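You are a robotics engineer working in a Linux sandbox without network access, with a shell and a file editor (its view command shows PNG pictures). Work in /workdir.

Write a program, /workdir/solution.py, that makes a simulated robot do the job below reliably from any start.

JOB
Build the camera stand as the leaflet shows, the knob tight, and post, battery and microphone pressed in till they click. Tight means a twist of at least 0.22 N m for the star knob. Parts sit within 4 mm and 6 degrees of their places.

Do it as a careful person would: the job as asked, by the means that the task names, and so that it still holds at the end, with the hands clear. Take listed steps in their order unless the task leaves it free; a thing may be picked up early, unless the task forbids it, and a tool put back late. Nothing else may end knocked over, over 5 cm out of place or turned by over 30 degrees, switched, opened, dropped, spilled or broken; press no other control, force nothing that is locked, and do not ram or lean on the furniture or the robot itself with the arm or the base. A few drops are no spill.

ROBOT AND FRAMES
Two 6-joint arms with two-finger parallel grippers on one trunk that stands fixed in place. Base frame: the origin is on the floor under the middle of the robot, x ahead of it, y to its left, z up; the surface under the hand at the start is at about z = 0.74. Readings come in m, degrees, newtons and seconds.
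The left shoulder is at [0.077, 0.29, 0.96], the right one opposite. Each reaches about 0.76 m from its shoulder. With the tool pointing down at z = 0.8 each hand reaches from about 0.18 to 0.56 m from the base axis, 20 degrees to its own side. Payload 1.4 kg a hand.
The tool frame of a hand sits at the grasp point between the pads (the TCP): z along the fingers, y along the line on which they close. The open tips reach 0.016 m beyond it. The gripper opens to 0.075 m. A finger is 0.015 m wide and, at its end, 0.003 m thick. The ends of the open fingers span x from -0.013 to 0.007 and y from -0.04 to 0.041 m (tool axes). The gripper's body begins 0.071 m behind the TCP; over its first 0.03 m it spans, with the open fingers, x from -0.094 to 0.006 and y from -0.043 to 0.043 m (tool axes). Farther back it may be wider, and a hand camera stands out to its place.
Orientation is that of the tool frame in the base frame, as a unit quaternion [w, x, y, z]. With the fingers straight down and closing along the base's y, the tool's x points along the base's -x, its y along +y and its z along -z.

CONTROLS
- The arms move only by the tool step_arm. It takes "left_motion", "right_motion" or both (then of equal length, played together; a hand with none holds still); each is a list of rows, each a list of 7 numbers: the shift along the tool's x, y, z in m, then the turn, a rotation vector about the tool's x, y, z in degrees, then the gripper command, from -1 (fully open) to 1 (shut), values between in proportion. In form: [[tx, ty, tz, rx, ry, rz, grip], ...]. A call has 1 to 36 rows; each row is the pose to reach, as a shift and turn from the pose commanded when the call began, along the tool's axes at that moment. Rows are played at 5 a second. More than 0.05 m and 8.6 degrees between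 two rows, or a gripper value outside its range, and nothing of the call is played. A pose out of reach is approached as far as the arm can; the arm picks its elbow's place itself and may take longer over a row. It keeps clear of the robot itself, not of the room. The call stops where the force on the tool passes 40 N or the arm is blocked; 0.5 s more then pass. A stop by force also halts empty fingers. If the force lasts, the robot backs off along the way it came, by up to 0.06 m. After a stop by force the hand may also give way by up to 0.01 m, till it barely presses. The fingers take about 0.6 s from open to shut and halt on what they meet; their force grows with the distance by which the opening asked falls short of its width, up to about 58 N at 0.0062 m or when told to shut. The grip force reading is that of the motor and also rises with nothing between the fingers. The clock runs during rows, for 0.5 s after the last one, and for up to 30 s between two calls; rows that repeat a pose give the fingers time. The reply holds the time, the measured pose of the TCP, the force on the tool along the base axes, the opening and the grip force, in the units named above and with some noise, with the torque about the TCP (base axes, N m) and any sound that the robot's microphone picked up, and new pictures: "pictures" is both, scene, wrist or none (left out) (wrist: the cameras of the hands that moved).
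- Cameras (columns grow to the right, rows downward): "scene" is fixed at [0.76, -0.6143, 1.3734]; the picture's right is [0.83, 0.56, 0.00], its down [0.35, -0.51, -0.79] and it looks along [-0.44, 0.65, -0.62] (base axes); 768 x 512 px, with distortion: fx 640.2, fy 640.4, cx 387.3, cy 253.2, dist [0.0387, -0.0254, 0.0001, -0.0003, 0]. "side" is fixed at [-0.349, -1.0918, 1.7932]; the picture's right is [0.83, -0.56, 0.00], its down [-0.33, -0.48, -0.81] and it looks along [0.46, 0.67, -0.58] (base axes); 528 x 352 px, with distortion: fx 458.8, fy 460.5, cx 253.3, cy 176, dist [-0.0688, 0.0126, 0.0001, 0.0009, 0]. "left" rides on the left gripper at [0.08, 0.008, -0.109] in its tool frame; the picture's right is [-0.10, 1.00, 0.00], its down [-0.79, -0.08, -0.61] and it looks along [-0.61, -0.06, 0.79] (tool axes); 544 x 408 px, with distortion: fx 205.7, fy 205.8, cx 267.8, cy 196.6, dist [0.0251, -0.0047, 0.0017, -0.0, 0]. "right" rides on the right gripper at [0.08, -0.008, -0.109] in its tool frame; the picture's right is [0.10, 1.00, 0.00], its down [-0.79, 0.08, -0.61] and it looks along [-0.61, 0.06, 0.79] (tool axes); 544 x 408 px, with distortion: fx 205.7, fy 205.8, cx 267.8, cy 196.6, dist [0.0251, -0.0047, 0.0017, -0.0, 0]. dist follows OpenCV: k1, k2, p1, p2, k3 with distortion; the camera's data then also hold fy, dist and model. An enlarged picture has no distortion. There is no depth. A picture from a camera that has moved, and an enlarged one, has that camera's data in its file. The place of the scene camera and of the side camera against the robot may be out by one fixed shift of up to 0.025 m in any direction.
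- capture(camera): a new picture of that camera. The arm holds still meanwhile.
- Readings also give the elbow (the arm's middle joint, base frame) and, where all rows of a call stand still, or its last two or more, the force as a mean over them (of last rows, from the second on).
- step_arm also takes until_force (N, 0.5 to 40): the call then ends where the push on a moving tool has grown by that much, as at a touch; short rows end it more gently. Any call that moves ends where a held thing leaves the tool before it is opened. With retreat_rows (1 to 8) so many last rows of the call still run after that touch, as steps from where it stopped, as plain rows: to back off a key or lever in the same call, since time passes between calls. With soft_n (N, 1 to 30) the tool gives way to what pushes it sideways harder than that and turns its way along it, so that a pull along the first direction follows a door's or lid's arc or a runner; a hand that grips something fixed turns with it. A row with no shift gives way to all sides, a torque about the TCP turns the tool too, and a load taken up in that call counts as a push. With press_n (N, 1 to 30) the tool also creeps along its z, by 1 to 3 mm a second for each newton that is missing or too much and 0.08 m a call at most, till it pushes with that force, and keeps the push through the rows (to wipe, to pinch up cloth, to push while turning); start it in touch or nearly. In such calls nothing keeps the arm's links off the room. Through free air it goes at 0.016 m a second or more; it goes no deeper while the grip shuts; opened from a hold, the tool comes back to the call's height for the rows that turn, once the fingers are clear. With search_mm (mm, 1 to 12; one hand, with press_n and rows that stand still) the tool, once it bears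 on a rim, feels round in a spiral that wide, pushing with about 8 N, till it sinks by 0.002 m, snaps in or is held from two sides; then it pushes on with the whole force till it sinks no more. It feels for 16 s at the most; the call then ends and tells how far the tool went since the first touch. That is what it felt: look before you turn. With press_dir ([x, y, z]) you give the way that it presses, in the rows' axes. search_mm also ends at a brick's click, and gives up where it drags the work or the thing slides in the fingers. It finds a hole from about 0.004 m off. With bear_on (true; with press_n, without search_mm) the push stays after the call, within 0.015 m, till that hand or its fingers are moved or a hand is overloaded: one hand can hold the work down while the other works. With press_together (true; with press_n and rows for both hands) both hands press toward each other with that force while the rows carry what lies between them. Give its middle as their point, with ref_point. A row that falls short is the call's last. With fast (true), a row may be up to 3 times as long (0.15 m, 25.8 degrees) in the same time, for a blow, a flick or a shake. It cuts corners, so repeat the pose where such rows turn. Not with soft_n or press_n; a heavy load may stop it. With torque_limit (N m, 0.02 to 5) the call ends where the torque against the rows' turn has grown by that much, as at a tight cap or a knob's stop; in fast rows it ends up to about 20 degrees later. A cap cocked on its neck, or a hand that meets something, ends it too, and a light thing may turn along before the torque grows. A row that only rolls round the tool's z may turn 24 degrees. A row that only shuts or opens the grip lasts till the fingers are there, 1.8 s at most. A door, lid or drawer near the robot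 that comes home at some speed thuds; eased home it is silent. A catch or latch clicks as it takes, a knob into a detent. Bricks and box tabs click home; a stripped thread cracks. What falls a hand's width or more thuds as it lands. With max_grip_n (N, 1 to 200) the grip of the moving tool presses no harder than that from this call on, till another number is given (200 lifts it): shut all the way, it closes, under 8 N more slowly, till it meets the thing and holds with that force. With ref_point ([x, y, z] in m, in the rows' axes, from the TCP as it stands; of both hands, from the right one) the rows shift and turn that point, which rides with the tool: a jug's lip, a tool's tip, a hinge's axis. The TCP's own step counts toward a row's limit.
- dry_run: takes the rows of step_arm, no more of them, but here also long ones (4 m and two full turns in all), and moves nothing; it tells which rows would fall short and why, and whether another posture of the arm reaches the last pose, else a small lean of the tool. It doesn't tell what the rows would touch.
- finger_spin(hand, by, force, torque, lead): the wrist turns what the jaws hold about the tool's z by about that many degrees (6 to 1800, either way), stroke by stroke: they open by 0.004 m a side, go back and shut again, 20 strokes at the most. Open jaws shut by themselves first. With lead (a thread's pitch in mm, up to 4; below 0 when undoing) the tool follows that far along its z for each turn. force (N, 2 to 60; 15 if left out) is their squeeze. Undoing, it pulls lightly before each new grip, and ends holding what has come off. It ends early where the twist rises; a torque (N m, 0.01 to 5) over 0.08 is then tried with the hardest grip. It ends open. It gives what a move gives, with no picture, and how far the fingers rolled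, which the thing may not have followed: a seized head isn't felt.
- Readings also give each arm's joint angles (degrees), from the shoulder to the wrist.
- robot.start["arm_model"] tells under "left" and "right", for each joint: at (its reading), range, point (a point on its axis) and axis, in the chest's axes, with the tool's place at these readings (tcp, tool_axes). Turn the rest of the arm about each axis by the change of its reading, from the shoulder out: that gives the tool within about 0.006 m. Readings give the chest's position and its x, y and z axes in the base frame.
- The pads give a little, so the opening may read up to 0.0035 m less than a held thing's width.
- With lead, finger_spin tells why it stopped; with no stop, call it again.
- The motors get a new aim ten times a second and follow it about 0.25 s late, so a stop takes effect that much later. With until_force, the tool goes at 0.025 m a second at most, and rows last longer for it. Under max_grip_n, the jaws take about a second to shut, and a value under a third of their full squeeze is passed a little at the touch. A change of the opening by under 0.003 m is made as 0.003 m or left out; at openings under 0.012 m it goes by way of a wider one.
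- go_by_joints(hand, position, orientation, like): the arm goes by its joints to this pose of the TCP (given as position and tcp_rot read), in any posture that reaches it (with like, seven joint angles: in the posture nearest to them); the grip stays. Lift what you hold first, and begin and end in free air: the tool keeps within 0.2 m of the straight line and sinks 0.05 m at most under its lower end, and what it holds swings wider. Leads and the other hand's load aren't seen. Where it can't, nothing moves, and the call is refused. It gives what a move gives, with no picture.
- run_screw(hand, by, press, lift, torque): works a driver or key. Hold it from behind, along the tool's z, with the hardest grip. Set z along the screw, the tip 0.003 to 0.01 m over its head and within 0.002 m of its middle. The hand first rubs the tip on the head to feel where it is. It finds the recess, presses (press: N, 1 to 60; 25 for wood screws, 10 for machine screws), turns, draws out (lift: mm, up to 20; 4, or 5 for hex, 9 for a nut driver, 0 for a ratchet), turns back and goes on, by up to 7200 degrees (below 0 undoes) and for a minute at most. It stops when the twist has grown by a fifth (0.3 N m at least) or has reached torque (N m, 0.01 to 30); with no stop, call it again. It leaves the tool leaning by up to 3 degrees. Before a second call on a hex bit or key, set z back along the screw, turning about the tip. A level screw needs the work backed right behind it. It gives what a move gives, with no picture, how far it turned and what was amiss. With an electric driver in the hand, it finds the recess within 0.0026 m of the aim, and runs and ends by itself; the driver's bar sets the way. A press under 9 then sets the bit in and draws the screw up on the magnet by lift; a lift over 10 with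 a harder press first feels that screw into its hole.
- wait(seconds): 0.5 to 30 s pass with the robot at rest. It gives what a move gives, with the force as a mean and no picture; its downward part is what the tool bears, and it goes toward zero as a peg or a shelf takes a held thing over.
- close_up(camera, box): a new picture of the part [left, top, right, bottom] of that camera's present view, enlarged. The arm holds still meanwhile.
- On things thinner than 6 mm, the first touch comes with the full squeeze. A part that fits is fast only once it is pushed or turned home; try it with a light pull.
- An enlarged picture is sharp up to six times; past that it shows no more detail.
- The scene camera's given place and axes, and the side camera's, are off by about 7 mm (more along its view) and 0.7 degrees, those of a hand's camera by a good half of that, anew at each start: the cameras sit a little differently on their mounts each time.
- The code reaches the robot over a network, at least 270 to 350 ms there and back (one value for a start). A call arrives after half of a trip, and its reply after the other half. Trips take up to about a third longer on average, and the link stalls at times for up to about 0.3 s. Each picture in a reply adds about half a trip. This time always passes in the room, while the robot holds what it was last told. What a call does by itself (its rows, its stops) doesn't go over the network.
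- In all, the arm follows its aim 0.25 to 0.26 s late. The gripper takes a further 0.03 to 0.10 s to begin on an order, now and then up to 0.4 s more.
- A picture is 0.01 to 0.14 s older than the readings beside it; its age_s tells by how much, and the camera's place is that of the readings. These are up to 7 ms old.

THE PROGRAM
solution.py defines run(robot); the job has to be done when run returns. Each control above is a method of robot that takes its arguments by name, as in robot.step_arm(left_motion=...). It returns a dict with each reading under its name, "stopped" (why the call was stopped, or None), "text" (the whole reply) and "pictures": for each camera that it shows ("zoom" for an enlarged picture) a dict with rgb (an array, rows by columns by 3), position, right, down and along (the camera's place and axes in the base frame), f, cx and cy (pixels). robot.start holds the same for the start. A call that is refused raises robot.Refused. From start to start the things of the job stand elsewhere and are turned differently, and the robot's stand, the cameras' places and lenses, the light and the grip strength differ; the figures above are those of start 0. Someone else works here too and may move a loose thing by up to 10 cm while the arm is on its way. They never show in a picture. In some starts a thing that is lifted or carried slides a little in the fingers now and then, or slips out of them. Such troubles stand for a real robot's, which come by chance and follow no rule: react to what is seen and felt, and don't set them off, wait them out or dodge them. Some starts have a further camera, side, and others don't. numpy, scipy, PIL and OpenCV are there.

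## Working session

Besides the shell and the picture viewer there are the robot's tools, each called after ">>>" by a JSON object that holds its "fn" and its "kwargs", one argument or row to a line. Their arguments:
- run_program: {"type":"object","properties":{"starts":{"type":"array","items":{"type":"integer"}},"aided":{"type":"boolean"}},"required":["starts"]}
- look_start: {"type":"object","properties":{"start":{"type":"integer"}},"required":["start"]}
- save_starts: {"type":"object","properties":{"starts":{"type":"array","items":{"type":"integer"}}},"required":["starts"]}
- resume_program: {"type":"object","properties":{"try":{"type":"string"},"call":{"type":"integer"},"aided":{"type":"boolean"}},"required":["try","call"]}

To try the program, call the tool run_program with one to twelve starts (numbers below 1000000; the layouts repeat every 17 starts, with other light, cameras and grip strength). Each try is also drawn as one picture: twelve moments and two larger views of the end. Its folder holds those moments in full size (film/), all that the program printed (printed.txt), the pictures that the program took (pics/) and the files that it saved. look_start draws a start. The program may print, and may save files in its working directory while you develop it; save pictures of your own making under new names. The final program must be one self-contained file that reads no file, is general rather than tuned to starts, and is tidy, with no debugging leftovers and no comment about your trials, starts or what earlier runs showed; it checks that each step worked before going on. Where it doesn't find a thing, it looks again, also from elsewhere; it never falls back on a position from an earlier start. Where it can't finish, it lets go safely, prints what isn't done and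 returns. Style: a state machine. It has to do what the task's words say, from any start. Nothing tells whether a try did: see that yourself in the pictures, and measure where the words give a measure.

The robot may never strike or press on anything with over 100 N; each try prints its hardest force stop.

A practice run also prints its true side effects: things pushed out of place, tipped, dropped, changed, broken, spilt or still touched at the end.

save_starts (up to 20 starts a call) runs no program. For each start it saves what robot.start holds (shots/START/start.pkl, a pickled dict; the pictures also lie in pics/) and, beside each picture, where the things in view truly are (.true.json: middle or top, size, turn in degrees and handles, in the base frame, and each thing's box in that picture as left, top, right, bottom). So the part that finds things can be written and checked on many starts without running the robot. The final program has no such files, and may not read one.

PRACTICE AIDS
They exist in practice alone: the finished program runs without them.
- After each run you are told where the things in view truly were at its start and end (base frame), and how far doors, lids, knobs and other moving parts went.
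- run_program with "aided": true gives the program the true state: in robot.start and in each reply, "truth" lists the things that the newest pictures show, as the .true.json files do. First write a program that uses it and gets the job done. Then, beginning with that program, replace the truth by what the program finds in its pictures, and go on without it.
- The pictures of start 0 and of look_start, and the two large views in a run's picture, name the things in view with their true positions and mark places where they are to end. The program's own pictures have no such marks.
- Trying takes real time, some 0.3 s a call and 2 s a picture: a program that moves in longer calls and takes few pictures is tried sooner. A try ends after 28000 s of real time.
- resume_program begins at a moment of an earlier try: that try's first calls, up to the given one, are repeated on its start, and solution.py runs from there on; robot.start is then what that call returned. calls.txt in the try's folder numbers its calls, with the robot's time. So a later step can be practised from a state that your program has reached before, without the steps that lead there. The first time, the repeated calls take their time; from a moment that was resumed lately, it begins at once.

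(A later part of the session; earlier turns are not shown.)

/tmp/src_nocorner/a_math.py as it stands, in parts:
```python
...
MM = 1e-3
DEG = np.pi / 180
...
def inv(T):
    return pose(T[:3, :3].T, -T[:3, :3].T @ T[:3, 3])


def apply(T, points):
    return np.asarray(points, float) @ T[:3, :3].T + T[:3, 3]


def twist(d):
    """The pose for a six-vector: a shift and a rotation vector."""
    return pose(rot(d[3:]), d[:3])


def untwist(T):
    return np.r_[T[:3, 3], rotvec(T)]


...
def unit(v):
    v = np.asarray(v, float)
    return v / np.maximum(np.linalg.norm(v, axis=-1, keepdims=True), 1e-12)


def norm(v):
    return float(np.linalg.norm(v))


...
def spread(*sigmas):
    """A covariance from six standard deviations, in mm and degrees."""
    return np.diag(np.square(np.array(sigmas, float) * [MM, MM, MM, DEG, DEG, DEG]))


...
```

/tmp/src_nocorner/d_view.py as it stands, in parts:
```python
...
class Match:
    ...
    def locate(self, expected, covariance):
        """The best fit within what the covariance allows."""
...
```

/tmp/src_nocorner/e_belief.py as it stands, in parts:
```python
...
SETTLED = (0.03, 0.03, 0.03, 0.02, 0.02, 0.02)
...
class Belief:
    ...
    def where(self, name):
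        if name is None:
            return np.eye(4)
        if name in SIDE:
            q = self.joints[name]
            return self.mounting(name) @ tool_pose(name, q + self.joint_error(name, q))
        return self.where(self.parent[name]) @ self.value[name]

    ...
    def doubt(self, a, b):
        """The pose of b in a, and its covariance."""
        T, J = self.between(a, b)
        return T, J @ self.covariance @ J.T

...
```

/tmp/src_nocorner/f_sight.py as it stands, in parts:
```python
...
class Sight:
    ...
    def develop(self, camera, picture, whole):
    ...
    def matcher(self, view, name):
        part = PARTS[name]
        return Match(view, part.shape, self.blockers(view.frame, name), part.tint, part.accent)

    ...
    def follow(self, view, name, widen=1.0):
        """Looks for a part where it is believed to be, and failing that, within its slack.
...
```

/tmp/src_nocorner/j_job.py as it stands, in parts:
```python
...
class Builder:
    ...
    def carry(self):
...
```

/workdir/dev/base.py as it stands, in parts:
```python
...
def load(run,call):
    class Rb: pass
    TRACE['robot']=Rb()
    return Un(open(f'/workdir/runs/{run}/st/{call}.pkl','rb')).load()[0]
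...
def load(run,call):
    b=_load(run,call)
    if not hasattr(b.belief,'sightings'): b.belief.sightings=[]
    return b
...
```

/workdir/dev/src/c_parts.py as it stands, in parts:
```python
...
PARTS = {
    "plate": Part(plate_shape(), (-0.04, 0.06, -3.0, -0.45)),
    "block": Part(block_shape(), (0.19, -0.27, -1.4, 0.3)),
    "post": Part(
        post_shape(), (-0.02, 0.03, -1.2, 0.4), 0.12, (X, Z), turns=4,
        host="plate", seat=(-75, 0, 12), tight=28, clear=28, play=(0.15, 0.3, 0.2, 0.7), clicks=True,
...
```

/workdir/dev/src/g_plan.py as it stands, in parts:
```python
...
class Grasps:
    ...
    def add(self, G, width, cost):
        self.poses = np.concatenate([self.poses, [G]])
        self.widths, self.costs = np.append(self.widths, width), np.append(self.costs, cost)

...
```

```bash
cd /workdir; ls runs/036_start129/pics | head -20; ls runs/036_start129/pics | wc -l; cat runs/036_start129/pics/$(ls runs/036_start129/pics | grep zoom | grep json | head -1); ls dev; du -sh runs; df -h /workdir | tail -1; nproc; cat dev/src/e_belief.py
```

```text
000_left.json
000_left.png
000_right.json
000_right.png
000_scene.json
000_scene.png
000_side.json
000_side.png
001_zoom.json
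001_zoom.png
002_zoom.json
002_zoom.png
003_zoom.json
003_zoom.png
005_zoom.json
005_zoom.png
006_zoom.json
006_zoom.png
007_zoom.json
007_zoom.png
392
{"position": [0.7269, -0.5252, 1.4975], "right": [0.8012, 0.5984, 0.0], "down": [0.4514, -0.6044, -0.6565], "along": [-0.3928, 0.526, -0.7543], "f": 1678.2, "cx": 424.8, "cy": 60.5, "age_s": 0.029}__pycache__
b1.py
b2.py
base.py
build.py
c1.py
cal.pkl
carries.pkl
dims.py
e.py
ed.py
f1.py
f2.py
f3.py
f4.py
f5.py
final_030.py
fr.pkl
g1.py
harness.py
ins.py
k1.py
k2.py
k3.py
k4.py
k5.py
k6.py
kin.py
lg.sh
lint.py
m1.py
mics.txt
o1.txt
o2.txt
o_c.txt
o_k.txt
ov
p1.py
p2.py
p3.py
p4.py
par.sh
pk.py
probs.pkl
r1.py
r2.py
s1.py
s2.py
s3.py
s4.py
show.py
src
src_bak1
src_bak2
src_bak3
src_bak4
src_bak5
src_bak6
src_bak7
src_bak8
src_bak9
t1.py
t2.py
t3.py
t4.py
t5.py
t6.py
t7.py
u1.py
u2.py
u3.py
u4.py
u5.py
u6.py
u7.py
u8.py
v1.py
w1.py
w2.py
w3.py
w4.py
w5.py
x1.py
x2.py
x3.py
x4.py
x5.py
x6.py
x_115.py
x_117.py
x_117b.py
y1.py
y2.py
y3.py
y4.py
y5.py
y6.py
14G	runs
/dev/vda        252G   16G   67G  19% /
2


# ------------------------------------------------------------------ belief

SETTLED = (0.03, 0.03, 0.03, 0.02, 0.02, 0.02)
BACKLASH = 0.13 * DEG
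WANDER = np.radians([0.08, 0.1, 0.15, 0.2, 0.15, 0.15])


def gravity_torques(side, q):
    T, points, axes = chain(side, q)
    links = [(1, 1.3, (points[1] + points[2]) / 2), (2, 1.0, (points[2] + points[3]) / 2),
             (3, 0.45, (points[3] + points[4]) / 2), (4, 0.4, points[4]), (5, 0.7, points[4] + 0.08 * T[:3, 2])]
    torques = np.zeros(6)
    for last, mass, middle in links:
        lever = middle - points[:last + 1]
        torques[:last + 1] += 9.81 * mass * (lever[:, 0] * axes[:last + 1, 1] - lever[:, 1] * axes[:last + 1, 0])
    return torques


def about(T, point, covariance):
    """A covariance given in the base's axes about a point, as one of the twist of the frame T."""
    A = adjoint(inv(T) @ shift(*point))
    return A @ covariance @ A.T


class Belief:
    """Where cameras, hands and parts truly are: a Kalman filter over a tree of frames.

    A hand's frame follows from its joint readings and their errors (offset, sag and a wandering rest).
    Every other frame has a pose in its parent, which is None for the room.
    """

    def __init__(self):
        self.covariance = np.zeros((0, 0))
        self.slot, self.value, self.parent = {}, {}, {}
        self.joints, self.play, self.lost, self.sightings = {}, {}, set(), []

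    def __contains__(self, name):
        return name in self.value and name not in self.lost and self.root(name) not in self.lost

    def put(self, name, parent, value, covariance):
        if name not in self.slot:
            self.slot[name] = slice(len(self.covariance), len(self.covariance) + len(covariance))
            self.covariance = np.pad(self.covariance, (0, len(covariance)))
        at = self.slot[name]
        self.covariance[at], self.covariance[:, at] = 0, 0
        self.covariance[at, at] = covariance
        self.value[name], self.parent[name] = value, parent
        self.lost.discard(name)
        self.sightings = []

    def add_arm(self, side, q):
        self.put(side + " base", None, shift(*shoulder(side)), spread(8, 4, 3, 0.5, 0.6, 0.3))
        errors = np.radians([0] * 6 + [0, 0.06, -0.04, 0.3, 0.3, 0] + [0] * 6)
        sigmas = np.r_[np.radians([0.8, 0.9, 1.1, 2.6, 1.6, 2.6, 0, 0.06, 0.15, 0.4, 0.7, 0.5]), WANDER]
        self.put(side, side + " base", errors, np.diag(sigmas ** 2))
        self.joints[side], self.play[side] = q, 0.0

    def snapshot(self):
        return deepcopy(vars(self))

    def restore(self, snapshot):
        vars(self).update(snapshot)

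    def forget(self, name):
        """Marks a part as lost; its last pose stays as a hint."""
        self.attach(name, None)
        self.lost.add(name)

    def loosen(self, name, covariance):
        self.covariance[self.slot[name], self.slot[name]] += covariance

    def reconsider(self, name, covariance):
        """Allows that a frame has shifted unseen; what was clearly seen of it since the last move still holds."""
        self.loosen(name, covariance)
        for eye, thing, *measurement in self.sightings:
            if name in (thing, self.root(thing)):
                self.observe(eye, thing, *measurement)

    def note_joints(self, side, q):
        """New readings; the wandering error fades and grows anew with the way travelled."""
        change = q - self.joints[side]
        self.play[side] = np.clip(self.play[side] - change[0], -BACKLASH, BACKLASH)
        self.joints[side], self.sightings = q, []
        kept = np.exp(-norm(change) / 0.6)
        at = slice(self.slot[side].stop - 6, self.slot[side].stop)
        self.value[side][12:] *= kept
        self.covariance[at] *= kept
        self.covariance[:, at] *= kept
        self.covariance[at, at] += np.diag((1 - kept ** 2) * WANDER ** 2 + (0.01 * DEG) ** 2)

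    def joint_error(self, side, q):
        offset, sag, wander = self.value[side].reshape(3, 6)
        return offset + sag * gravity_torques(side, q) + wander + np.eye(6)[0] * self.play[side]

    def mounting(self, side):
        return self.value[side + " base"] @ shift(*-shoulder(side))

    def where(self, name):
        if name is None:
            return np.eye(4)
        if name in SIDE:
            q = self.joints[name]
            return self.mounting(name) @ tool_pose(name, q + self.joint_error(name, q))
        return self.where(self.parent[name]) @ self.value[name]

    def slope(self, name):
        """The frame's own twist per unit of each state."""
        J = np.zeros((6, len(self.covariance)))
        if name in SIDE:
            q = self.joints[name] + self.joint_error(name, self.joints[name])
            T = tool_pose(name, q)
            turning = adjoint(pose(T[:3, :3].T)) @ jacobian(name, q)
            J[:, self.slot[name]] = np.hstack([turning, turning * gravity_torques(name, q), turning])
            J[:, self.slot[name + " base"]] = adjoint(inv(T) @ shift(*shoulder(name)))
        elif name is not None:
            J = adjoint(inv(self.value[name])) @ self.slope(self.parent[name])
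            J[:, self.slot[name]] += np.eye(6)
        return J

    def between(self, a, b):
        """The pose of b in a, and its slope."""
        T = inv(self.where(a)) @ self.where(b)
        return T, self.slope(b) - adjoint(inv(T)) @ self.slope(a)

    def doubt(self, a, b):
        """The pose of b in a, and its covariance."""
        T, J = self.between(a, b)
        return T, J @ self.covariance @ J.T

    def observe(self, a, b, measured, covariance, extra=np.zeros(6)):
        """Takes in a measurement of b in a: the pose `measured`, moved on by the twist `extra`."""
        before, step = dict(self.value), np.zeros(len(self.covariance))
        for _ in range(3):
            T, J = self.between(a, b)
            gain = np.linalg.solve(J @ self.covariance @ J.T + covariance, J @ self.covariance).T
            step = gain @ (untwist(inv(T) @ measured) + extra + J @ step)
            for name, value in before.items():
                change = step[self.slot[name]]
                self.value[name] = value + change if name in SIDE else value @ twist(change)
        keep = np.eye(len(step)) - gain @ J
        self.covariance = keep @ self.covariance @ keep.T + gain @ covariance @ gain.T

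    def transform(self, name, rows):
        F = np.eye(len(self.covariance))
        F[self.slot[name]] = rows
        self.covariance = F @ self.covariance @ F.T
        self.sightings = []

    def attach(self, name, parent):
        """Hands a frame over to another parent, leaving it where it is."""
        self.value[name], J = self.between(parent, name)
        self.parent[name] = parent
        self.transform(name, J)

    def relabel(self, name, symmetry):
        """Takes an equivalent pose of a symmetric part as its pose."""
        self.value[name] = self.value[name] @ symmetry
        self.transform(name, adjoint(inv(symmetry)) @ np.eye(len(self.covariance))[self.slot[name]])

    def root(self, name):
        """The hand that carries this part, or the lowest part of the pile that it belongs to."""
        while name not in SIDE and self.parent[name] is not None:
            name = self.parent[name]
        return name
```

```bash
cd /workdir; for n in post lamp spacer arm knob camera battery microphone; do echo -n "$n: "; cat runs/02[5-9]_*/log.txt runs/036_*/log.txt | awk -v n=$n '/== /{st=$3; nm=$4} (st=="carry") && nm==n && /  fit / && $5==n {print $4, $7}' | sed 's/ s/ /' | python3 -c "
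import sys,numpy as np
d={}
for l in sys.stdin:
    p=l.split()
    if len(p)==2: d.setdefault('hand' if p[0] in('left','right') else p[0],[]).append(float(p[1]))
print({k:(len(v),np.percentile(v,[0,2,10,50,90]).round(2).tolist()) for k,v in d.items()})"; done; grep -h -c "has slid" runs/0[23]*/log.txt | paste -sd+ | bc; grep -H -E "shifted (\w+) \1" runs/02[5-9]_*/log.txt runs/036_*/log.txt | cut -c1-100 | awk '{print $3,$4}' | sort | uniq -c
```

```text
post: {'hand': (72, [0.43, 0.47, 0.54, 0.72, 0.79]), 'scene': (68, [0.43, 0.51, 0.6, 0.77, 0.83])}
lamp: {'hand': (107, [0.31, 0.39, 0.47, 0.58, 0.71]), 'scene': (82, [0.4, 0.44, 0.49, 0.56, 0.67]), 'side': (1, [0.64, 0.64, 0.64, 0.64, 0.64])}
spacer: {'hand': (63, [0.66, 0.68, 0.74, 0.81, 0.91]), 'scene': (61, [0.73, 0.76, 0.79, 0.86, 0.92])}
arm: {'hand': (84, [0.13, 0.16, 0.67, 0.76, 0.82]), 'scene': (70, [0.37, 0.49, 0.62, 0.71, 0.79]), 'side': (3, [0.13, 0.13, 0.13, 0.14, 0.55])}
knob: {'hand': (74, [0.53, 0.54, 0.56, 0.64, 0.77]), 'scene': (45, [0.53, 0.56, 0.6, 0.69, 0.76]), 'side': (4, [0.64, 0.64, 0.65, 0.68, 0.7])}
camera: {'hand': (96, [0.23, 0.31, 0.51, 0.61, 0.67]), 'scene': (80, [0.35, 0.41, 0.49, 0.6, 0.7]), 'side': (6, [0.41, 0.41, 0.41, 0.68, 0.73])}
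battery: {'hand': (81, [0.08, 0.29, 0.7, 0.8, 0.88]), 'scene': (57, [0.29, 0.47, 0.66, 0.75, 0.84]), 'side': (2, [0.6, 0.6, 0.62, 0.69, 0.76])}
microphone: {'hand': (134, [0.05, 0.09, 0.5, 0.72, 0.86]), 'scene': (82, [0.38, 0.59, 0.65, 0.74, 0.86]), 'side': (4, [0.63, 0.63, 0.65, 0.72, 0.79])}
     27 arm arm
     46 battery battery
     49 block block
     48 camera camera
     25 knob knob
     35 lamp lamp
     44 microphone microphone
     17 plate plate
     27 post post
     43 spacer spacerbash: bc: command not found
```

```bash
cd /workdir/dev; cat > z1.py <<'E'
from base import *
from PIL import Image
import re
class Replay:
    def __init__(s,run,n): s.run,s.n=run,n
    def pic(s):
        s.n+=1
        f=glob.glob(f'/workdir/runs/{s.run}/pics/{s.n:03d}_*.png')
        if not f: raise KeyError(s.n)
        p=json.load(open(f[0][:-4]+'.json'));p['rgb']=np.array(Image.open(f[0]).convert('RGB'));return p
    def close_up(s,camera,box): return {'pictures':{'zoom':s.pic()}}
    def capture(s,camera): return {'pictures':{camera:s.pic()}}
def states(run,which):
    for l in open(f'/workdir/runs/{run}/log.txt'):
        m=re.match(r'(\d+) == (\w+) (\w+) call (\d+)',l)
        if m and m[2] in which: yield m[2],m[3],int(m[4])
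def looks(run,call):
    """cameras of the first pictures after this call"""
    out=[];on=False;ids=[]
    for l in open(f'/workdir/runs/{run}/log.txt'):
        if re.match(rf'\d+ == carry \w+ call {call}\b',l): on=True;continue
        if on:
            m=re.match(r'\d+ +fit (\d+) (\w+) (\w+)',l)
            if m and m[1] not in ids: ids.append(m[1]);out.append(m[2])
            if ' plan ' in l or '==' in l: break
    return out
if __name__=='__main__':
  for run in sys.argv[1:]:
    for st,name,call in states(run,('carry',)):
        try: b=load(run,call)
        except Exception as e: continue
        if b.name!=name: continue
        s=b.sight;s.robot=Replay(run,call)
        for cam in looks(run,call)[:2]:
            try: view=s.develop(cam,s.robot.pic(),False)
            except KeyError: break
            m=s.matcher(view,name);e,c=b.belief.doubt(view.frame,name);c=2*c+spread(*SETTLED)
            t=time.time();fit=m.locate(e,c);t1=time.time()-t
            loose,slack=s.slack(name);res=[]
            for w in (2.5,):
                t=time.time();wide=m.locate(e,c+w*w*slack);t2=time.time()-t
                if fit and wide:
                    d=untwist(inv(fit.pose)@wide.pose);dc=apply(inv(fit.pose)@wide.pose,PARTS[name].shape.centre)-PARTS[name].shape.centre
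                    print(run,call,name,cam,'%.2f %.2f'%(fit.score,wide.score),'d %.1f r %.1f'%(norm(dc)*1e3,norm(d[3:])/DEG),(dc*1e3).round(1),'n',fit.count,wide.count,'t %.2f %.2f'%(t1,t2),flush=True)
            s.follow(view,name)
E
python3 z1.py 036_start129 036_start127
```

```text
036_start129 51 post left 0.54 0.52 d 13.9 r 1.9 [ -0.1  -1.3 -13.8] n 200 248 t 0.07 0.31
036_start129 51 post scene 0.14 0.76 d 32.7 r 0.4 [ -1.2  -8.5 -31.5] n 181 216 t 0.07 0.22
036_start129 79 post left 0.73 0.87 d 22.6 r 0.9 [ -0.1  -0.8 -22.5] n 112 167 t 0.04 0.24
036_start129 79 post scene 0.43 0.78 d 35.1 r 2.2 [ -0.3   0.2 -35.1] n 138 177 t 0.07 0.22
036_start129 269 post left 0.35 0.43 d 14.9 r 8.1 [-10.8   1.9 -10. ] n 190 212 t 0.17 0.30
036_start129 269 post scene 0.06 0.13 d 25.9 r 22.4 [-12.9  -0.6 -22.4] n 198 221 t 0.15 0.24
036_start127 217 knob left 0.21 0.23 d 26.1 r 33.0 [ -1.9   0.7 -26. ] n 121 98 t 0.06 0.14
036_start127 370 camera right 0.17 0.20 d 15.7 r 29.5 [15.5  0.6  2.4] n 289 238 t 0.22 0.37
036_start127 400 camera right 0.14 0.17 d 7.5 r 40.5 [ 0.5 -1.2 -7.4] n 150 265 t 0.18 0.30
036_start127 400 camera scene 0.27 0.29 d 30.7 r 12.3 [ -2.2  -3.2 -30.5] n 212 302 t 0.23 0.34
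036_start127 473 microphone right 0.18 0.18 d 3.9 r 4.1 [-0.8  0.2  3.8] n 57 61 t 0.09 0.09
036_start127 473 microphone scene 0.07 0.08 d 1.6 r 14.2 [ 1.  -0.2 -1.2] n 48 73 t 0.06 0.07
```

```bash
cd /workdir; ls runs/036_start129/pics | grep png | sed -n 1,60p | tr '\n' ' '; echo; sed -n 1,42p runs/036_start129/calls.txt | tr '\n' ';'; ls runs/036_start129/st | tr '\n' ' '
```

```text
000_left.png 000_right.png 000_scene.png 000_side.png 001_zoom.png 002_zoom.png 003_zoom.png 005_zoom.png 006_zoom.png 007_zoom.png 008_zoom.png 010_zoom.png 011_zoom.png 012_zoom.png 013_zoom.png 014_zoom.png 016_zoom.png 017_zoom.png 018_zoom.png 019_zoom.png 020_zoom.png 021_zoom.png 023_zoom.png 027_scene.png 028_right.png 029_left.png 030_side.png 031_scene.png 035_left.png 036_zoom.png 037_zoom.png 040_zoom.png 043_zoom.png 047_zoom.png 048_zoom.png 051_left.png 052_zoom.png 053_zoom.png 055_zoom.png 056_zoom.png 059_left.png 060_zoom.png 061_zoom.png 063_zoom.png 064_zoom.png 067_left.png 068_zoom.png 069_zoom.png 072_zoom.png 073_zoom.png 076_zoom.png 077_zoom.png 080_zoom.png 081_zoom.png 086_zoom.png 087_zoom.png 093_zoom.png 094_zoom.png 097_zoom.png 098_zoom.png 
1 2.6 s close_up;2 3.7 s close_up;3 7.5 s close_up;4 8.4 s close_up;5 9.6 s close_up;6 11.6 s close_up;7 12.6 s close_up;8 13.6 s close_up;9 14.4 s close_up;10 15.8 s close_up;11 16.9 s close_up;12 18.0 s close_up;13 18.9 s close_up;14 20.1 s close_up;15 21.0 s close_up;16 22.0 s close_up;17 22.9 s close_up;18 24.1 s close_up;19 24.9 s close_up;20 28.3 s step_arm;21 31.2 s step_arm;22 31.6 s capture;23 32.3 s capture;24 33.0 s capture;25 33.8 s capture;26 35.0 s capture;27 49.6 s step_arm;28 53.0 s step_arm;29 53.4 s capture;30 54.1 s close_up;31 54.8 s close_up;32 57.8 s step_arm;33 58.2 s close_up;34 63.3 s step_arm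;35 63.7 s close_up;36 65.5 s step_arm;37 68.8 s step_arm;38 69.2 s close_up;39 70.2 s close_up;40 77.4 s step_arm;41 77.9 s capture;42 78.7 s close_up;187.pkl 191.pkl 194.pkl 204.pkl 207.pkl 212.pkl 215.pkl 228.pkl 231.pkl 242.pkl 247.pkl 258.pkl 26.pkl 269.pkl 37.pkl 41.pkl 43.pkl 44.pkl 48.pkl 50.pkl 51.pkl 55.pkl 76.pkl 78.pkl 79.pkl 83.pkl 85.pkl 86.pkl 90.pkl 92.pkl 93.pkl 
```

```bash
cd /workdir/dev; python3 - <<'E'
s=open('z1.py').read()
s=s.replace("""    def __init__(s,run,n): s.run,s.n=run,n
""","""    def __init__(s,run,n):
        s.run,s.n=run,n
        calls=[int(l.split()[0]) for l in open(f'/workdir/runs/{run}/calls.txt') if l.split()[-1] in('close_up','capture')]
        files=sorted((f for f in glob.glob(f'/workdir/runs/{run}/pics/*.png') if '/000_' not in f),key=lambda f:int(os.path.basename(f).split('_')[0]))
        s.files=dict(zip(calls,files));s.ok=len(calls)==len(files)
""").replace("""f=glob.glob(f'/workdir/runs/{s.run}/pics/{s.n:03d}_*.png')
        if not f: raise KeyError(s.n)""","""f=[s.files[s.n]]""")
open('z1.py','w').write(s)
E
python3 z1.py 036_start129 036_start127; python3 -c "
from z1 import *
print([Replay(os.path.basename(r),0).ok for r in glob.glob('/workdir/runs/036*')])"
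```

```text
036_start129 37 post left 0.54 0.64 d 38.5 r 9.8 [ 2.5 37.3  9.3] n 195 80 t 0.23 0.26
036_start129 37 post scene 0.49 0.79 d 23.9 r 0.4 [  0.2   0.  -23.9] n 225 263 t 0.20 0.20
036_start129 44 post left 0.55 0.73 d 22.7 r 0.4 [ -0.1  -1.2 -22.7] n 200 277 t 0.06 0.30
036_start129 44 post scene 0.58 0.87 d 24.0 r 0.9 [  0.1  -0.2 -24. ] n 192 210 t 0.06 0.32
036_start129 51 post left 0.50 0.74 d 22.5 r 0.6 [ -0.1  -1.2 -22.4] n 201 277 t 0.05 0.26
036_start129 51 post scene 0.59 0.84 d 24.4 r 1.0 [  0.3  -0.5 -24.4] n 180 206 t 0.07 0.38
036_start129 79 post left 0.49 0.73 d 22.1 r 1.0 [ -0.1  -1.5 -22.1] n 197 281 t 0.06 0.30
036_start129 79 post scene 0.54 0.87 d 24.8 r 0.6 [  0.   -0.  -24.8] n 202 216 t 0.07 0.38
036_start129 86 post left 0.49 0.74 d 22.3 r 0.9 [ -0.1  -1.5 -22.3] n 197 281 t 0.06 0.29
036_start129 86 post scene 0.61 0.86 d 23.9 r 0.6 [  0.1  -0.2 -23.9] n 181 201 t 0.07 0.38
036_start129 93 post left 0.49 0.74 d 22.4 r 0.8 [ -0.1  -1.6 -22.3] n 197 280 t 0.06 0.31
036_start129 93 post scene 0.60 0.86 d 23.9 r 0.6 [  0.   -0.  -23.9] n 181 204 t 0.07 0.43
036_start129 242 post left 0.79 0.75 d 1.2 r 1.5 [ 1.  -0.3 -0.6] n 163 179 t 0.22 0.40
036_start129 242 post scene 0.57 0.72 d 2.9 r 1.1 [ 2.5  1.5 -0.2] n 186 189 t 0.09 0.26
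036_start129 269 post left 0.76 0.74 d 1.4 r 1.4 [ 0.9 -0.  -1.1] n 175 171 t 0.21 0.37
036_start129 269 post scene 0.67 0.59 d 3.3 r 1.2 [ 0.7  0.5 -3.2] n 195 197 t 0.06 0.19
036_start127 45 post left 0.66 0.65 d 0.7 r 1.0 [ 0.  -0.6 -0.2] n 192 190 t 0.14 0.33
036_start127 45 post scene 0.80 0.80 d 5.0 r 0.1 [ 3.2 -2.5  2.9] n 243 243 t 0.11 0.22
036_start127 52 post left 0.65 0.66 d 1.0 r 1.8 [-0.   0.1 -1. ] n 188 190 t 0.06 0.32
036_start127 52 post scene 0.13 0.79 d 7.2 r 1.2 [0.3 7.1 1. ] n 215 223 t 0.08 0.21
036_start127 91 lamp right 0.46 0.46 d 0.1 r 0.0 [-0.1  0.  -0. ] n 288 288 t 0.31 0.64
036_start127 91 lamp scene 0.54 0.56 d 4.4 r 1.9 [ 2.6 -1.5  3.2] n 242 242 t 0.16 0.34
036_start127 118 lamp right 0.63 0.61 d 0.8 r 1.1 [0.5 0.2 0.6] n 293 291 t 0.57 0.58
036_start127 118 lamp scene 0.57 0.57 d 1.5 r 0.2 [-0.8 -0.5 -1.1] n 349 350 t 0.13 0.28
036_start127 152 spacer left 0.78 0.78 d 0.1 r 0.1 [-0.  -0.1 -0. ] n 97 97 t 0.15 0.25
036_start127 152 spacer scene 0.83 0.84 d 1.3 r 0.3 [-1.  -0.1  0.8] n 121 121 t 0.08 0.08
036_start127 182 arm right 0.68 0.68 d 0.0 r 0.0 [ 0. -0.  0.] n 330 330 t 0.58 0.62
036_start127 182 arm scene 0.69 0.70 d 3.4 r 0.1 [-2.3  0.6 -2.4] n 365 365 t 0.15 0.37
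036_start127 217 knob left 0.55 0.55 d 0.1 r 0.0 [-0.  0.  0.] n 122 122 t 0.09 0.14
036_start127 217 knob right 0.66 0.63 d 0.5 r 2.7 [-0.1 -0.3  0.4] n 103 101 t 0.07 0.11
036_start127 370 camera right 0.66 0.44 d 18.5 r 14.3 [ 14.   -0.2 -12.2] n 321 272 t 0.24 0.32
036_start127 370 camera scene 0.53 0.53 d 0.6 r 0.1 [ 0.1  0.3 -0.5] n 321 321 t 0.10 0.33
036_start127 400 camera right 0.62 0.44 d 15.0 r 27.2 [ -0.4   3.1 -14.7] n 359 239 t 0.29 0.32
036_start127 400 camera scene 0.48 0.70 d 1.1 r 1.8 [-0.5  0.6 -0.7] n 162 163 t 0.12 0.27
036_start127 436 battery right 0.76 0.76 d 0.2 r 0.3 [-0.1  0.1  0.1] n 110 110 t 0.08 0.17
036_start127 436 battery scene 0.86 0.74 d 7.0 r 20.9 [ 0.   2.7 -6.4] n 25 30 t 0.10 0.12
036_start127 473 microphone right 0.76 0.76 d 0.1 r 0.1 [ 0.  -0.   0.1] n 56 56 t 0.15 0.16
036_start127 473 microphone scene 0.81 0.81 d 0.7 r 0.1 [ 0.4 -0.5  0.1] n 53 53 t 0.11 0.16
[True, True, True, True, True, True, True, True, True, True, True, True]
```

```bash
cd /workdir/dev; R=$(ls ../runs | grep -E "^(027|028|029|036)_"); echo $R | wc -w; A=$(echo "$R" | awk 'NR%2'); B=$(echo "$R" | awk 'NR%2==0'); (OMP_NUM_THREADS=1 timeout 560 python3 z1.py $A > o1.txt 2>&1 &) ; OMP_NUM_THREADS=1 timeout 560 python3 z1.py $B > o2.txt 2>&1; sleep 10; cat o1.txt o2.txt | wc -l; cat o1.txt o2.txt | grep -v _start129 | awk '$6-$5>0.07 && $8>3' | cut -c1-130
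```

```text
37
720
028_start86 37 post scene 0.54 0.86 d 28.1 r 1.6 [ -2.7  -0.3 -27.9] n 234 240 t 0.29 0.35
028_start86 47 post scene 0.69 0.81 d 4.7 r 0.9 [-1.4 -0.5 -4.4] n 265 271 t 0.08 0.25
028_start88 432 microphone scene 0.63 0.71 d 3.1 r 3.0 [ 2.5 -0.2  1.9] n 52 52 t 0.08 0.14
029_start105 140 arm scene 0.63 0.78 d 8.5 r 0.2 [-5.4  0.1 -6.5] n 357 363 t 0.07 0.19
029_start105 163 arm scene 0.62 0.77 d 9.3 r 0.2 [-6.  -0.4 -7. ] n 349 347 t 0.08 0.19
029_start97 166 arm scene 0.61 0.75 d 11.2 r 0.2 [-9.2 -0.6 -6.4] n 437 433 t 0.07 0.20
029_start99 179 knob side 0.18 0.26 d 48.6 r 32.7 [-38.1   7.4  29.4] n 94 110 t 0.04 0.04
036_start122 144 arm scene 0.62 0.78 d 9.4 r 0.1 [-5.6  0.1 -7.6] n 355 331 t 0.06 0.16
036_start124 418 battery scene 0.29 0.62 d 8.2 r 3.2 [ 4.1 -4.4 -5.7] n 112 80 t 0.04 0.07
028_start87 163 arm scene 0.66 0.78 d 7.2 r 0.4 [-5.   0.6 -5. ] n 578 564 t 0.09 0.20
028_start89 440 battery scene 0.74 0.85 d 27.1 r 1.4 [ -0.2   1.6 -27. ] n 57 33 t 0.04 0.11
028_start91 302 camera scene 0.37 0.62 d 3.4 r 1.5 [0.8 2.7 2. ] n 245 249 t 0.07 0.16
028_start95 376 battery scene 0.71 0.79 d 3.5 r 4.3 [ 0.  -2.6 -2.4] n 58 59 t 0.08 0.11
028_start95 426 microphone right 0.06 0.19 d 8.4 r 8.2 [ 7.  -0.1  4.7] n 85 61 t 0.03 0.09
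028_start95 426 microphone right 0.05 0.19 d 7.2 r 7.7 [5.3 0.  4.8] n 85 61 t 0.03 0.09
028_start95 494 microphone right 0.11 0.29 d 22.7 r 7.1 [ 6.8 -0.3 21.6] n 85 53 t 0.05 0.15
029_start104 330 camera left 0.41 0.49 d 3.1 r 0.7 [ 0.8 -2.7  1.2] n 365 368 t 0.05 0.14
029_start95 361 battery scene 0.72 0.80 d 4.3 r 4.4 [ 0.  -3.1 -2.9] n 59 59 t 0.05 0.06
029_start98 401 battery scene 0.69 0.79 d 3.3 r 2.9 [ 1.7 -1.  -2.7] n 103 102 t 0.07 0.09
036_start125 152 arm scene 0.71 0.84 d 5.3 r 0.3 [-2.8  0.5 -4.5] n 434 436 t 0.07 0.17
036_start125 363 battery scene 0.70 0.80 d 3.8 r 2.6 [ 1.  -2.1 -3. ] n 112 111 t 0.04 0.07
036_start127 52 post scene 0.13 0.79 d 7.2 r 1.2 [0.3 7.1 1. ] n 215 223 t 0.04 0.09
```

```bash
cd /workdir/dev; awk '$1<=125' ../runs/028_start86/log.txt | grep -v -E "guesses|verdicts|judge" | awk '/== grasp/{p=1} p' | cut -c1-170 | head -40; cat > z2.py <<'E'
from z1 import *
import copy
def trial(run,call,name,cams,d):
    b=load(run,call);s=b.sight;r=Replay(run,call);pics={}
    for cam in cams: pics.setdefault(cam,r.pic())
    s.snap=lambda camera,points=None,border=0: s.develop(camera,pics[camera],False) if camera in pics else None
    b.belief.value[name]=twist(d)@b.belief.value[name]
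    class Done(Exception): pass
    def plan(*a,**k): raise Done
    b.planner.plan=plan
    try: b.carry()
    except Done: pass
    return b.belief.value[name]
if __name__=='__main__':
  rng=np.random.default_rng(0)
  for run in sys.argv[2:]:
    seen=set()
    for st,name,call in states(run,('carry',)):
        if name in seen or (sys.argv[1]!='all' and name not in sys.argv[1].split(',')): continue
        seen.add(name)
        try:
            b=load(run,call);cams=looks(run,call)[:2]
            if b.name!=name or len(cams)<2: continue
            ref=trial(run,call,name,cams,np.zeros(6))
        except Exception as e: print(run,call,name,'skip',repr(e));continue
        up=b.belief.where(b.side)[2,:3]*[1,0,1];up=unit(up);o=[]
        for a in (5,9,14,20,26):
            T=trial(run,call,name,cams,np.r_[up*a*MM,0,0,0]);c=PARTS[name].shape.centre
            o.append(norm(apply(T,c)-apply(ref,c))*1e3)
        print(run,call,name,np.round(o,1),flush=True)
E
(OMP_NUM_THREADS=1 timeout 500 python3 z2.py all 036_start119 036_start121 036_start123 036_start125 > o1.txt 2>&1 &) ; OMP_NUM_THREADS=1 timeout 500 python3 z2.py all 036_start122 036_start126 036_start128 036_start130 > o2.txt 2>&1; sleep 20; cat o1.txt o2.txt | sort -k3,3
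```

```text
48 == grasp post call 35
50 grasped 0.0156 0.016
53 == carry post call 37
53   fit 34 left post BAD s0.43 n217 seen0.67 sur2.1 tint0.85 c0.00 [-3.4  0.1 -4.1] [0.1 2.6 0.5] 
53   fit 35 scene post OK  s0.54 n234 seen0.60 sur2.2 tint1.00 c0.00 [-2.4 -2.3 -3.7] [-2.  -0.1  0.9] 
53   fit 36 right post OK  s0.46 n247 seen0.65 sur2.9 tint1.00 c0.00 [-0.7  1.9 -5.8] [ 1.7  0.5 -0.6] 
53   carry True k=0 [576. 354. 912.] block 7 table 41 [433. 143. 921.] plate 9 table 49
53 plan post 0 False ('left', 0.33, 0.016, [-0.0, -2.0, 131.0], 'skew', 0, 'tilt', 22, None)
53 route left 1.0 60 2 True 
61   fit 37 left plate OK  s0.56 n528 seen0.68 sur0.8 tint0.71 c0.00 [-1.6  1.1 -1.6] [0.2 0.2 0.1] 
61   fit 37 left block BAD s0.09 n315 seen1.00 sur2.2 tint0.66 c0.00 [-0.8  0.  -2.8] [-0.3  0.2  0.2] 
61 == align post call 42
61   fit 38 left post BAD s0.34 n221 seen0.67 sur0.9 tint1.00 c0.00 [-0.5  0.4  0.4] [ 0.   0.  -0.1] 
61   fit 38 left plate OK  s0.58 n525 seen0.68 sur0.5 tint0.72 c0.00 [0.1 0.1 0.2] [ 0. -0.  0.] 
61   shifted post post
61   fit 39 scene post OK  s0.74 n262 seen0.68 sur4.9 tint0.99 c0.00 [ -5.1  -0.8 -20.3] [-0.5  3.1  0.1] 
61   fit 39 scene plate OK  s0.69 n278 seen0.34 sur1.3 tint1.00 c0.00 [ 0.2  0.4 -0.1] [ 0.   0.  -0.1] 
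61   shifted post post
61   fit 40 right post OK  s0.69 n279 seen0.73 sur1.3 tint1.00 c0.00 [-0.9  0.  -0.6] [0.1 1.4 0.8] 
61   shifted plate plate
61   fit 40 right plate OK  s0.61 n354 seen0.44 sur1.2 tint0.87 c0.00 [2.9 1.3 0.6] [ 0.1 -0.1 -0.1] 
61 misplaced [-2.93 -4.58 30.33] [-1.86  0.24  0.96] sigma [0.29 0.16 0.29] [False, True, True] [True, True, True]
61 !! MISHAP the post has slid in the fingers
61 == recover post call 45
68 == carry post call 47
68   fit 41 left post OK  s0.69 n287 seen0.87 sur1.8 tint0.70 c0.00 [-0.1  0.2  0.2] [ 0.3  0.  -0.4] 
68   fit 42 scene post OK  s0.69 n265 seen0.69 sur0.8 tint0.99 c0.00 [-0.2 -0.4 -0.1] [-0.   0.1 -0.1] 
68   carry True k=0 [433. 147. 943.] plate 8 table 48 [435. 144. 944.] plate 9 table 49
68 plan post 0 False ('left', 0.45, 0.016, [0.0, 1.0, 155.0], 'skew', 0, 'tilt', 24, None)
68 route left 1.0 60 1 True 
71   fit 43 left plate OK  s0.66 n438 seen0.57 sur0.9 tint0.69 c0.00 [ 0.3 -0.3  0.4] [-0.1 -0.1  0.2] 
71   fit 43 left block BAD s0.10 n315 seen1.00 sur2.0 tint0.63 c0.00 [-0.3 -0.2 -2. ] [-0.2  0.2  0.1] 
71 == align post call 51
71   fit 44 left post OK  s0.69 n287 seen0.87 sur0.7 tint0.70 c0.00 [ 0. -0. -0.] [ 0.1  0.  -0.1] 
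71   fit 44 left plate OK  s0.69 n437 seen0.56 sur1.1 tint0.67 c0.00 [0.2 0.2 0.3] [-0. -0.  0.] 
71   fit 45 scene post OK  s0.68 n264 seen0.69 sur0.6 tint0.97 c0.00 [ 0.2 -0.2  0. ] [-0.1 -0.  -0. ] 
71   fit 45 scene plate OK  s0.66 n293 seen0.35 sur0.2 tint1.00 c0.00 [-0.1  0.1 -0.1] [-0.  0.  0.] 
71 misplaced [-0.5  -2.06 34.77] [-0.36  0.3  -0.4 ] sigma [0.19 0.15 0.3 ] [True, True] [True, True]
77   fit 46 left post OK  s0.95 n75 seen0.23 sur2.0 tint1.00 c0.00 [0.2 0.1 0.1] [ 0.  -0.1 -0.2] 
77   fit 46 left plate OK  s0.78 n140 seen0.18 sur1.8 tint1.00 c0.00 [ 0.6 -0.4  0.4] [-0.2 -0.1 -0.1] 
036_start119 129 arm [3.2 2.9 3.2 1.4 1.6]
036_start121 139 arm [0.7 0.2 0.7 2.2 0.1]
036_start122 144 arm [0.5 0.1 0.2 0.3 6.3]
036_start123 176 arm [0.6 0.2 0.3 0.4 0.1]
036_start125 152 arm [0.7 0.3 0.4 3.8 6.7]
036_start126 145 arm [ 0.4  1.6  3.5 19.9 25.9]
036_start128 201 arm [1.1 0.2 0.4 1.  0.1]
036_start130 162 arm [0.7 0.1 0.2 0.4 0. ]
036_start119 363 battery [0.5 0.3 0.2 0.5 0.4]
036_start121 360 battery [0.8 0.7 0.7 2.9 0.7]
036_start122 344 battery [ 0.3  0.4  2.   2.  38. ]
036_start123 442 battery [0.7 0.2 0.3 0.4 0.2]
036_start125 363 battery [ 0.8  0.1  0.   0.1 21.1]
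036_start126 401 battery [1.  0.4 0.6 0.8 0.3]
036_start128 431 battery [0.4 0.2 0.3 2.1 0.2]
036_start130 441 battery [ 0.5  0.9  0.2  0.3 21.8]
036_start119 329 camera [ 0.5  0.1  0.2 18.2 26.1]
036_start121 320 camera [0.4 0.1 0.2 4.9 6. ]
036_start122 312 camera [ 2.2  2.8  2.2 10.7 10.7]
036_start123 402 camera [0.9 0.7 0.8 0.3 0.3]
036_start125 329 camera [1.4 1.1 1.2 1.8 1. ]
036_start126 370 camera [ 0.3  0.1  0.2 12.5 27.7]
036_start128 395 camera [0.8 0.1 0.7 1.  1.7]
036_start130 384 camera [ 0.5  0.2  0.2 16.9  3.6]
036_start119 177 knob [0.6 0.2 0.3 0.4 0.2]
036_start121 171 knob [0.4 0.2 0.3 1.7 0.2]
036_start122 175 knob [0.4 0.3 0.5 0.4 0.1]
036_start123 230 knob [1.4 0.3 1.7 1.6 1.7]
036_start125 183 knob [ 0.8  0.2  0.3  0.5 26.2]
036_start126 200 knob [0.4 0.2 0.3 3.  0.2]
036_start128 258 knob [0.5 0.2 0.2 0.3 0.1]
036_start130 192 knob [1.3 0.2 0.4 1.  0.1]
036_start119 68 lamp [ 0.5  0.8  8.9 13.  13.7]
036_start121 81 lamp [ 0.6  0.9  0.1 19.5 25.5]
036_start122 81 lamp [0.6 0.1 0.  0.8 0.9]
036_start123 89 lamp [3.5 6.2 3.  4.8 6.4]
036_start125 91 lamp [3.1 5.5 3.7 4.9 6.6]
036_start126 75 lamp [ 0.8  0.1  0.3  0.5 22.9]
036_start128 114 lamp [ 0.6  0.2  0.3 20.1 26.1]
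036_start130 76 lamp [0.5 1.  0.6 0.9 0.5]
036_start119 404 microphone [0.3 0.6 0.3 1.6 2.2]
036_start121 391 microphone [1.1 2.  1.  1.4 0.4]
036_start122 374 microphone [ 0.3  0.1  1.8  0.  26.1]
036_start123 474 microphone [0.6 0.1 0.4 0.6 0.1]
036_start125 396 microphone [0.4 0.1 0.2 0.7 0.6]
036_start126 433 microphone [0.4 0.3 0.5 2.2 3. ]
036_start128 47 microphone [ 1.1  0.6  0.7 19.8 25.8]
036_start130 473 microphone [0.9 1.7 0.6 0.8 0.3]
036_start119 37 post [ 0.9  1.5  6.9 16.4 25.6]
036_start121 43 post [ 3.2  9.3 13.7 23.6 24.3]
036_start122 41 post [ 0.6  2.7 14.6 20.  24.5]
036_start123 44 post [ 1.2 10.4 10.4 18.4 23.5]
036_start125 56 post [ 0.9  5.2  4.5 17.1 24.5]
036_start126 38 post [ 2.9  8.4 15.1 20.8 26.2]
036_start128 77 post [ 0.7  6.4  8.8 14.  26.7]
036_start130 43 post [ 2.3  0.2 15.  21.6 24.5]
036_start119 99 spacer [0.7 0.3 0.4 0.5 0.2]
036_start121 110 spacer [1.  0.3 0.5 0.7 0.2]
036_start122 114 spacer [0.6 0.2 0.3 0.4 0.2]
036_start123 144 spacer [0.7 0.3 0.5 0.6 0.3]
036_start125 122 spacer [0.7 0.2 0.3 0.4 0.1]
036_start126 113 spacer [ 0.5  0.2  0.2  0.1 26. ]
036_start128 168 spacer [1.3 0.2 0.3 0.5 1.2]
036_start130 132 spacer [ 0.2  1.   1.  20.5  1. ]
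```

```bash
cd /workdir/dev; sed -n 128,182p src/c_parts.py; cat ed.py
```

```text
        self.mark = None if mark is None else np.array(mark, float) * MM
        self.accent = accent and (np.array(accent[0]) * MM, accent[1])
        self.turns = [pose(rz(2 * np.pi * k / turns)) for k in range(turns)]
        self.flip = shift(*shape.middle) @ pose(rx(np.pi)) @ shift(*-shape.middle)
        self.likenesses = self.turns + [self.flip @ S for S in self.turns] * flips
        self.goals = [S for S in self.likenesses if mark is None or norm(apply(S, self.mark[0]) - self.mark[0]) < MM]
        self.grips = [(np.array(at) * MM, np.array(line, float), width * MM, cost) for at, line, width, cost in grips]
        self.rests = [self.resting(up) for up in ups]
        self.stops = self.rests + [self.rests[0] @ self.flip] * (flips and mark is not None)
        self.skin = self.surface_points()

    def resting(self, up):
        """Its pose on a table at height 0 with this direction up, and its centre of mass over the origin."""
        R = Rotation.align_vectors([Z, X], [unit(up), np.cross(Y + 0.01 * Z, up)], [1, 1e-6])[0].as_matrix()
        T = pose(R, -R @ self.shape.centre)
        return shift(z=-apply(T, self.shape.corners)[:, 2].min()) @ T

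    def laid(self, rest, T):
        """A resting pose, turned and shifted on its floor to be nearest to the pose T."""
        rest = pose(rz(yaw_of(T @ inv(rest)))) @ rest
        rest[:2, 3] += (apply(T, self.shape.centre) - apply(rest, self.shape.centre))[:2]
        return rest

    def dropped(self, T, floor):
        """Where it rests if it falls straight down from the pose T."""
        rest = max((rest @ S for rest in self.rests for S in self.likenesses), key=lambda S: S[2, :3] @ T[2, :3])
        return self.laid(shift(z=floor) @ rest, T)

    def tumbled(self, T):
        """The resting poses on the same spot as T that differ from it by quarter turns, and may look much like it."""
        place = np.r_[apply(T, self.shape.centre)[:2], apply(T, self.shape.corners)[:, 2].min()]
        level_axis = T[:3, np.argmin(np.abs(T[2, :3]))]
        return [pose(rz(np.arctan2(level_axis[1], level_axis[0]) + turn), place) @ rest
                for rest in self.rests for turn in np.arange(0, self.period(rest) - 0.01, np.pi / 2)]

    def period(self, rest):
        """The turn about the upright after which it looks the same in this resting pose."""
        return 2 * np.pi / (len(self.turns) if abs(rest[2, 2]) > 0.9 else 1)

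    def surface_points(self):
        """Points on its edges and through its body, some 7 mm apart."""
        low, high = self.shape.corners.min(0), self.shape.corners.max(0)
        grid = np.stack(np.meshgrid(*[np.arange(a + 3 * MM, b, 9 * MM) for a, b in zip(low, high)]), -1).reshape(-1, 3)
        points = np.vstack([self.shape.corners, self.shape.point, grid[self.shape.distance(grid) < 0]])
        return points[np.unique(np.floor(points / (7 * MM)), axis=0, return_index=True)[1]]


BAR_GRIPS = [((0, 0, 11), Y, 30, 0), ((0, 0, 15), Y, 30, 0.2), ((29, 0, 6), Y, 16, 0.4), ((50, 0, 6), Y, 16, 1.0),
             ((0, 0, 17), X, 30, 1.0), ((0, 0, 19), X, 30, 1.3)]
RING_GRIPS = [(110 * X + 36 * rz(a)[:, 0] + 6 * Z, rz(a)[:, 0], 18, 3) for a in np.arange(-6, 7) * np.pi / 8]
TRAY_GRIPS = [((110, 0, 10), Y, 56, 3), ((110, 0, 15), X, 66, 4)]
PARTS = {
    "plate": Part(plate_shape(), (-0.04, 0.06, -3.0, -0.45)),
    "block": Part(block_shape(), (0.19, -0.27, -1.4, 0.3)),
    "post": Part(
def sub(f,*pairs):
    p='/workdir/dev/src/'+f;s=open(p).read()
    for a,b in zip(pairs[::2],pairs[1::2]):
        assert s.count(a)==1,(f,s.count(a),a[:80]);s=s.replace(a,b)
    open(p,'w').write(s)
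def between(f,a,b,new):
    p='/workdir/dev/src/'+f;s=open(p).read();assert s.count(a)==1,(f,s.count(a),a);i=s.index(a);j=s.index(b,i) if b else len(s)
    open(p,'w').write(s[:i]+new+s[j:])
```

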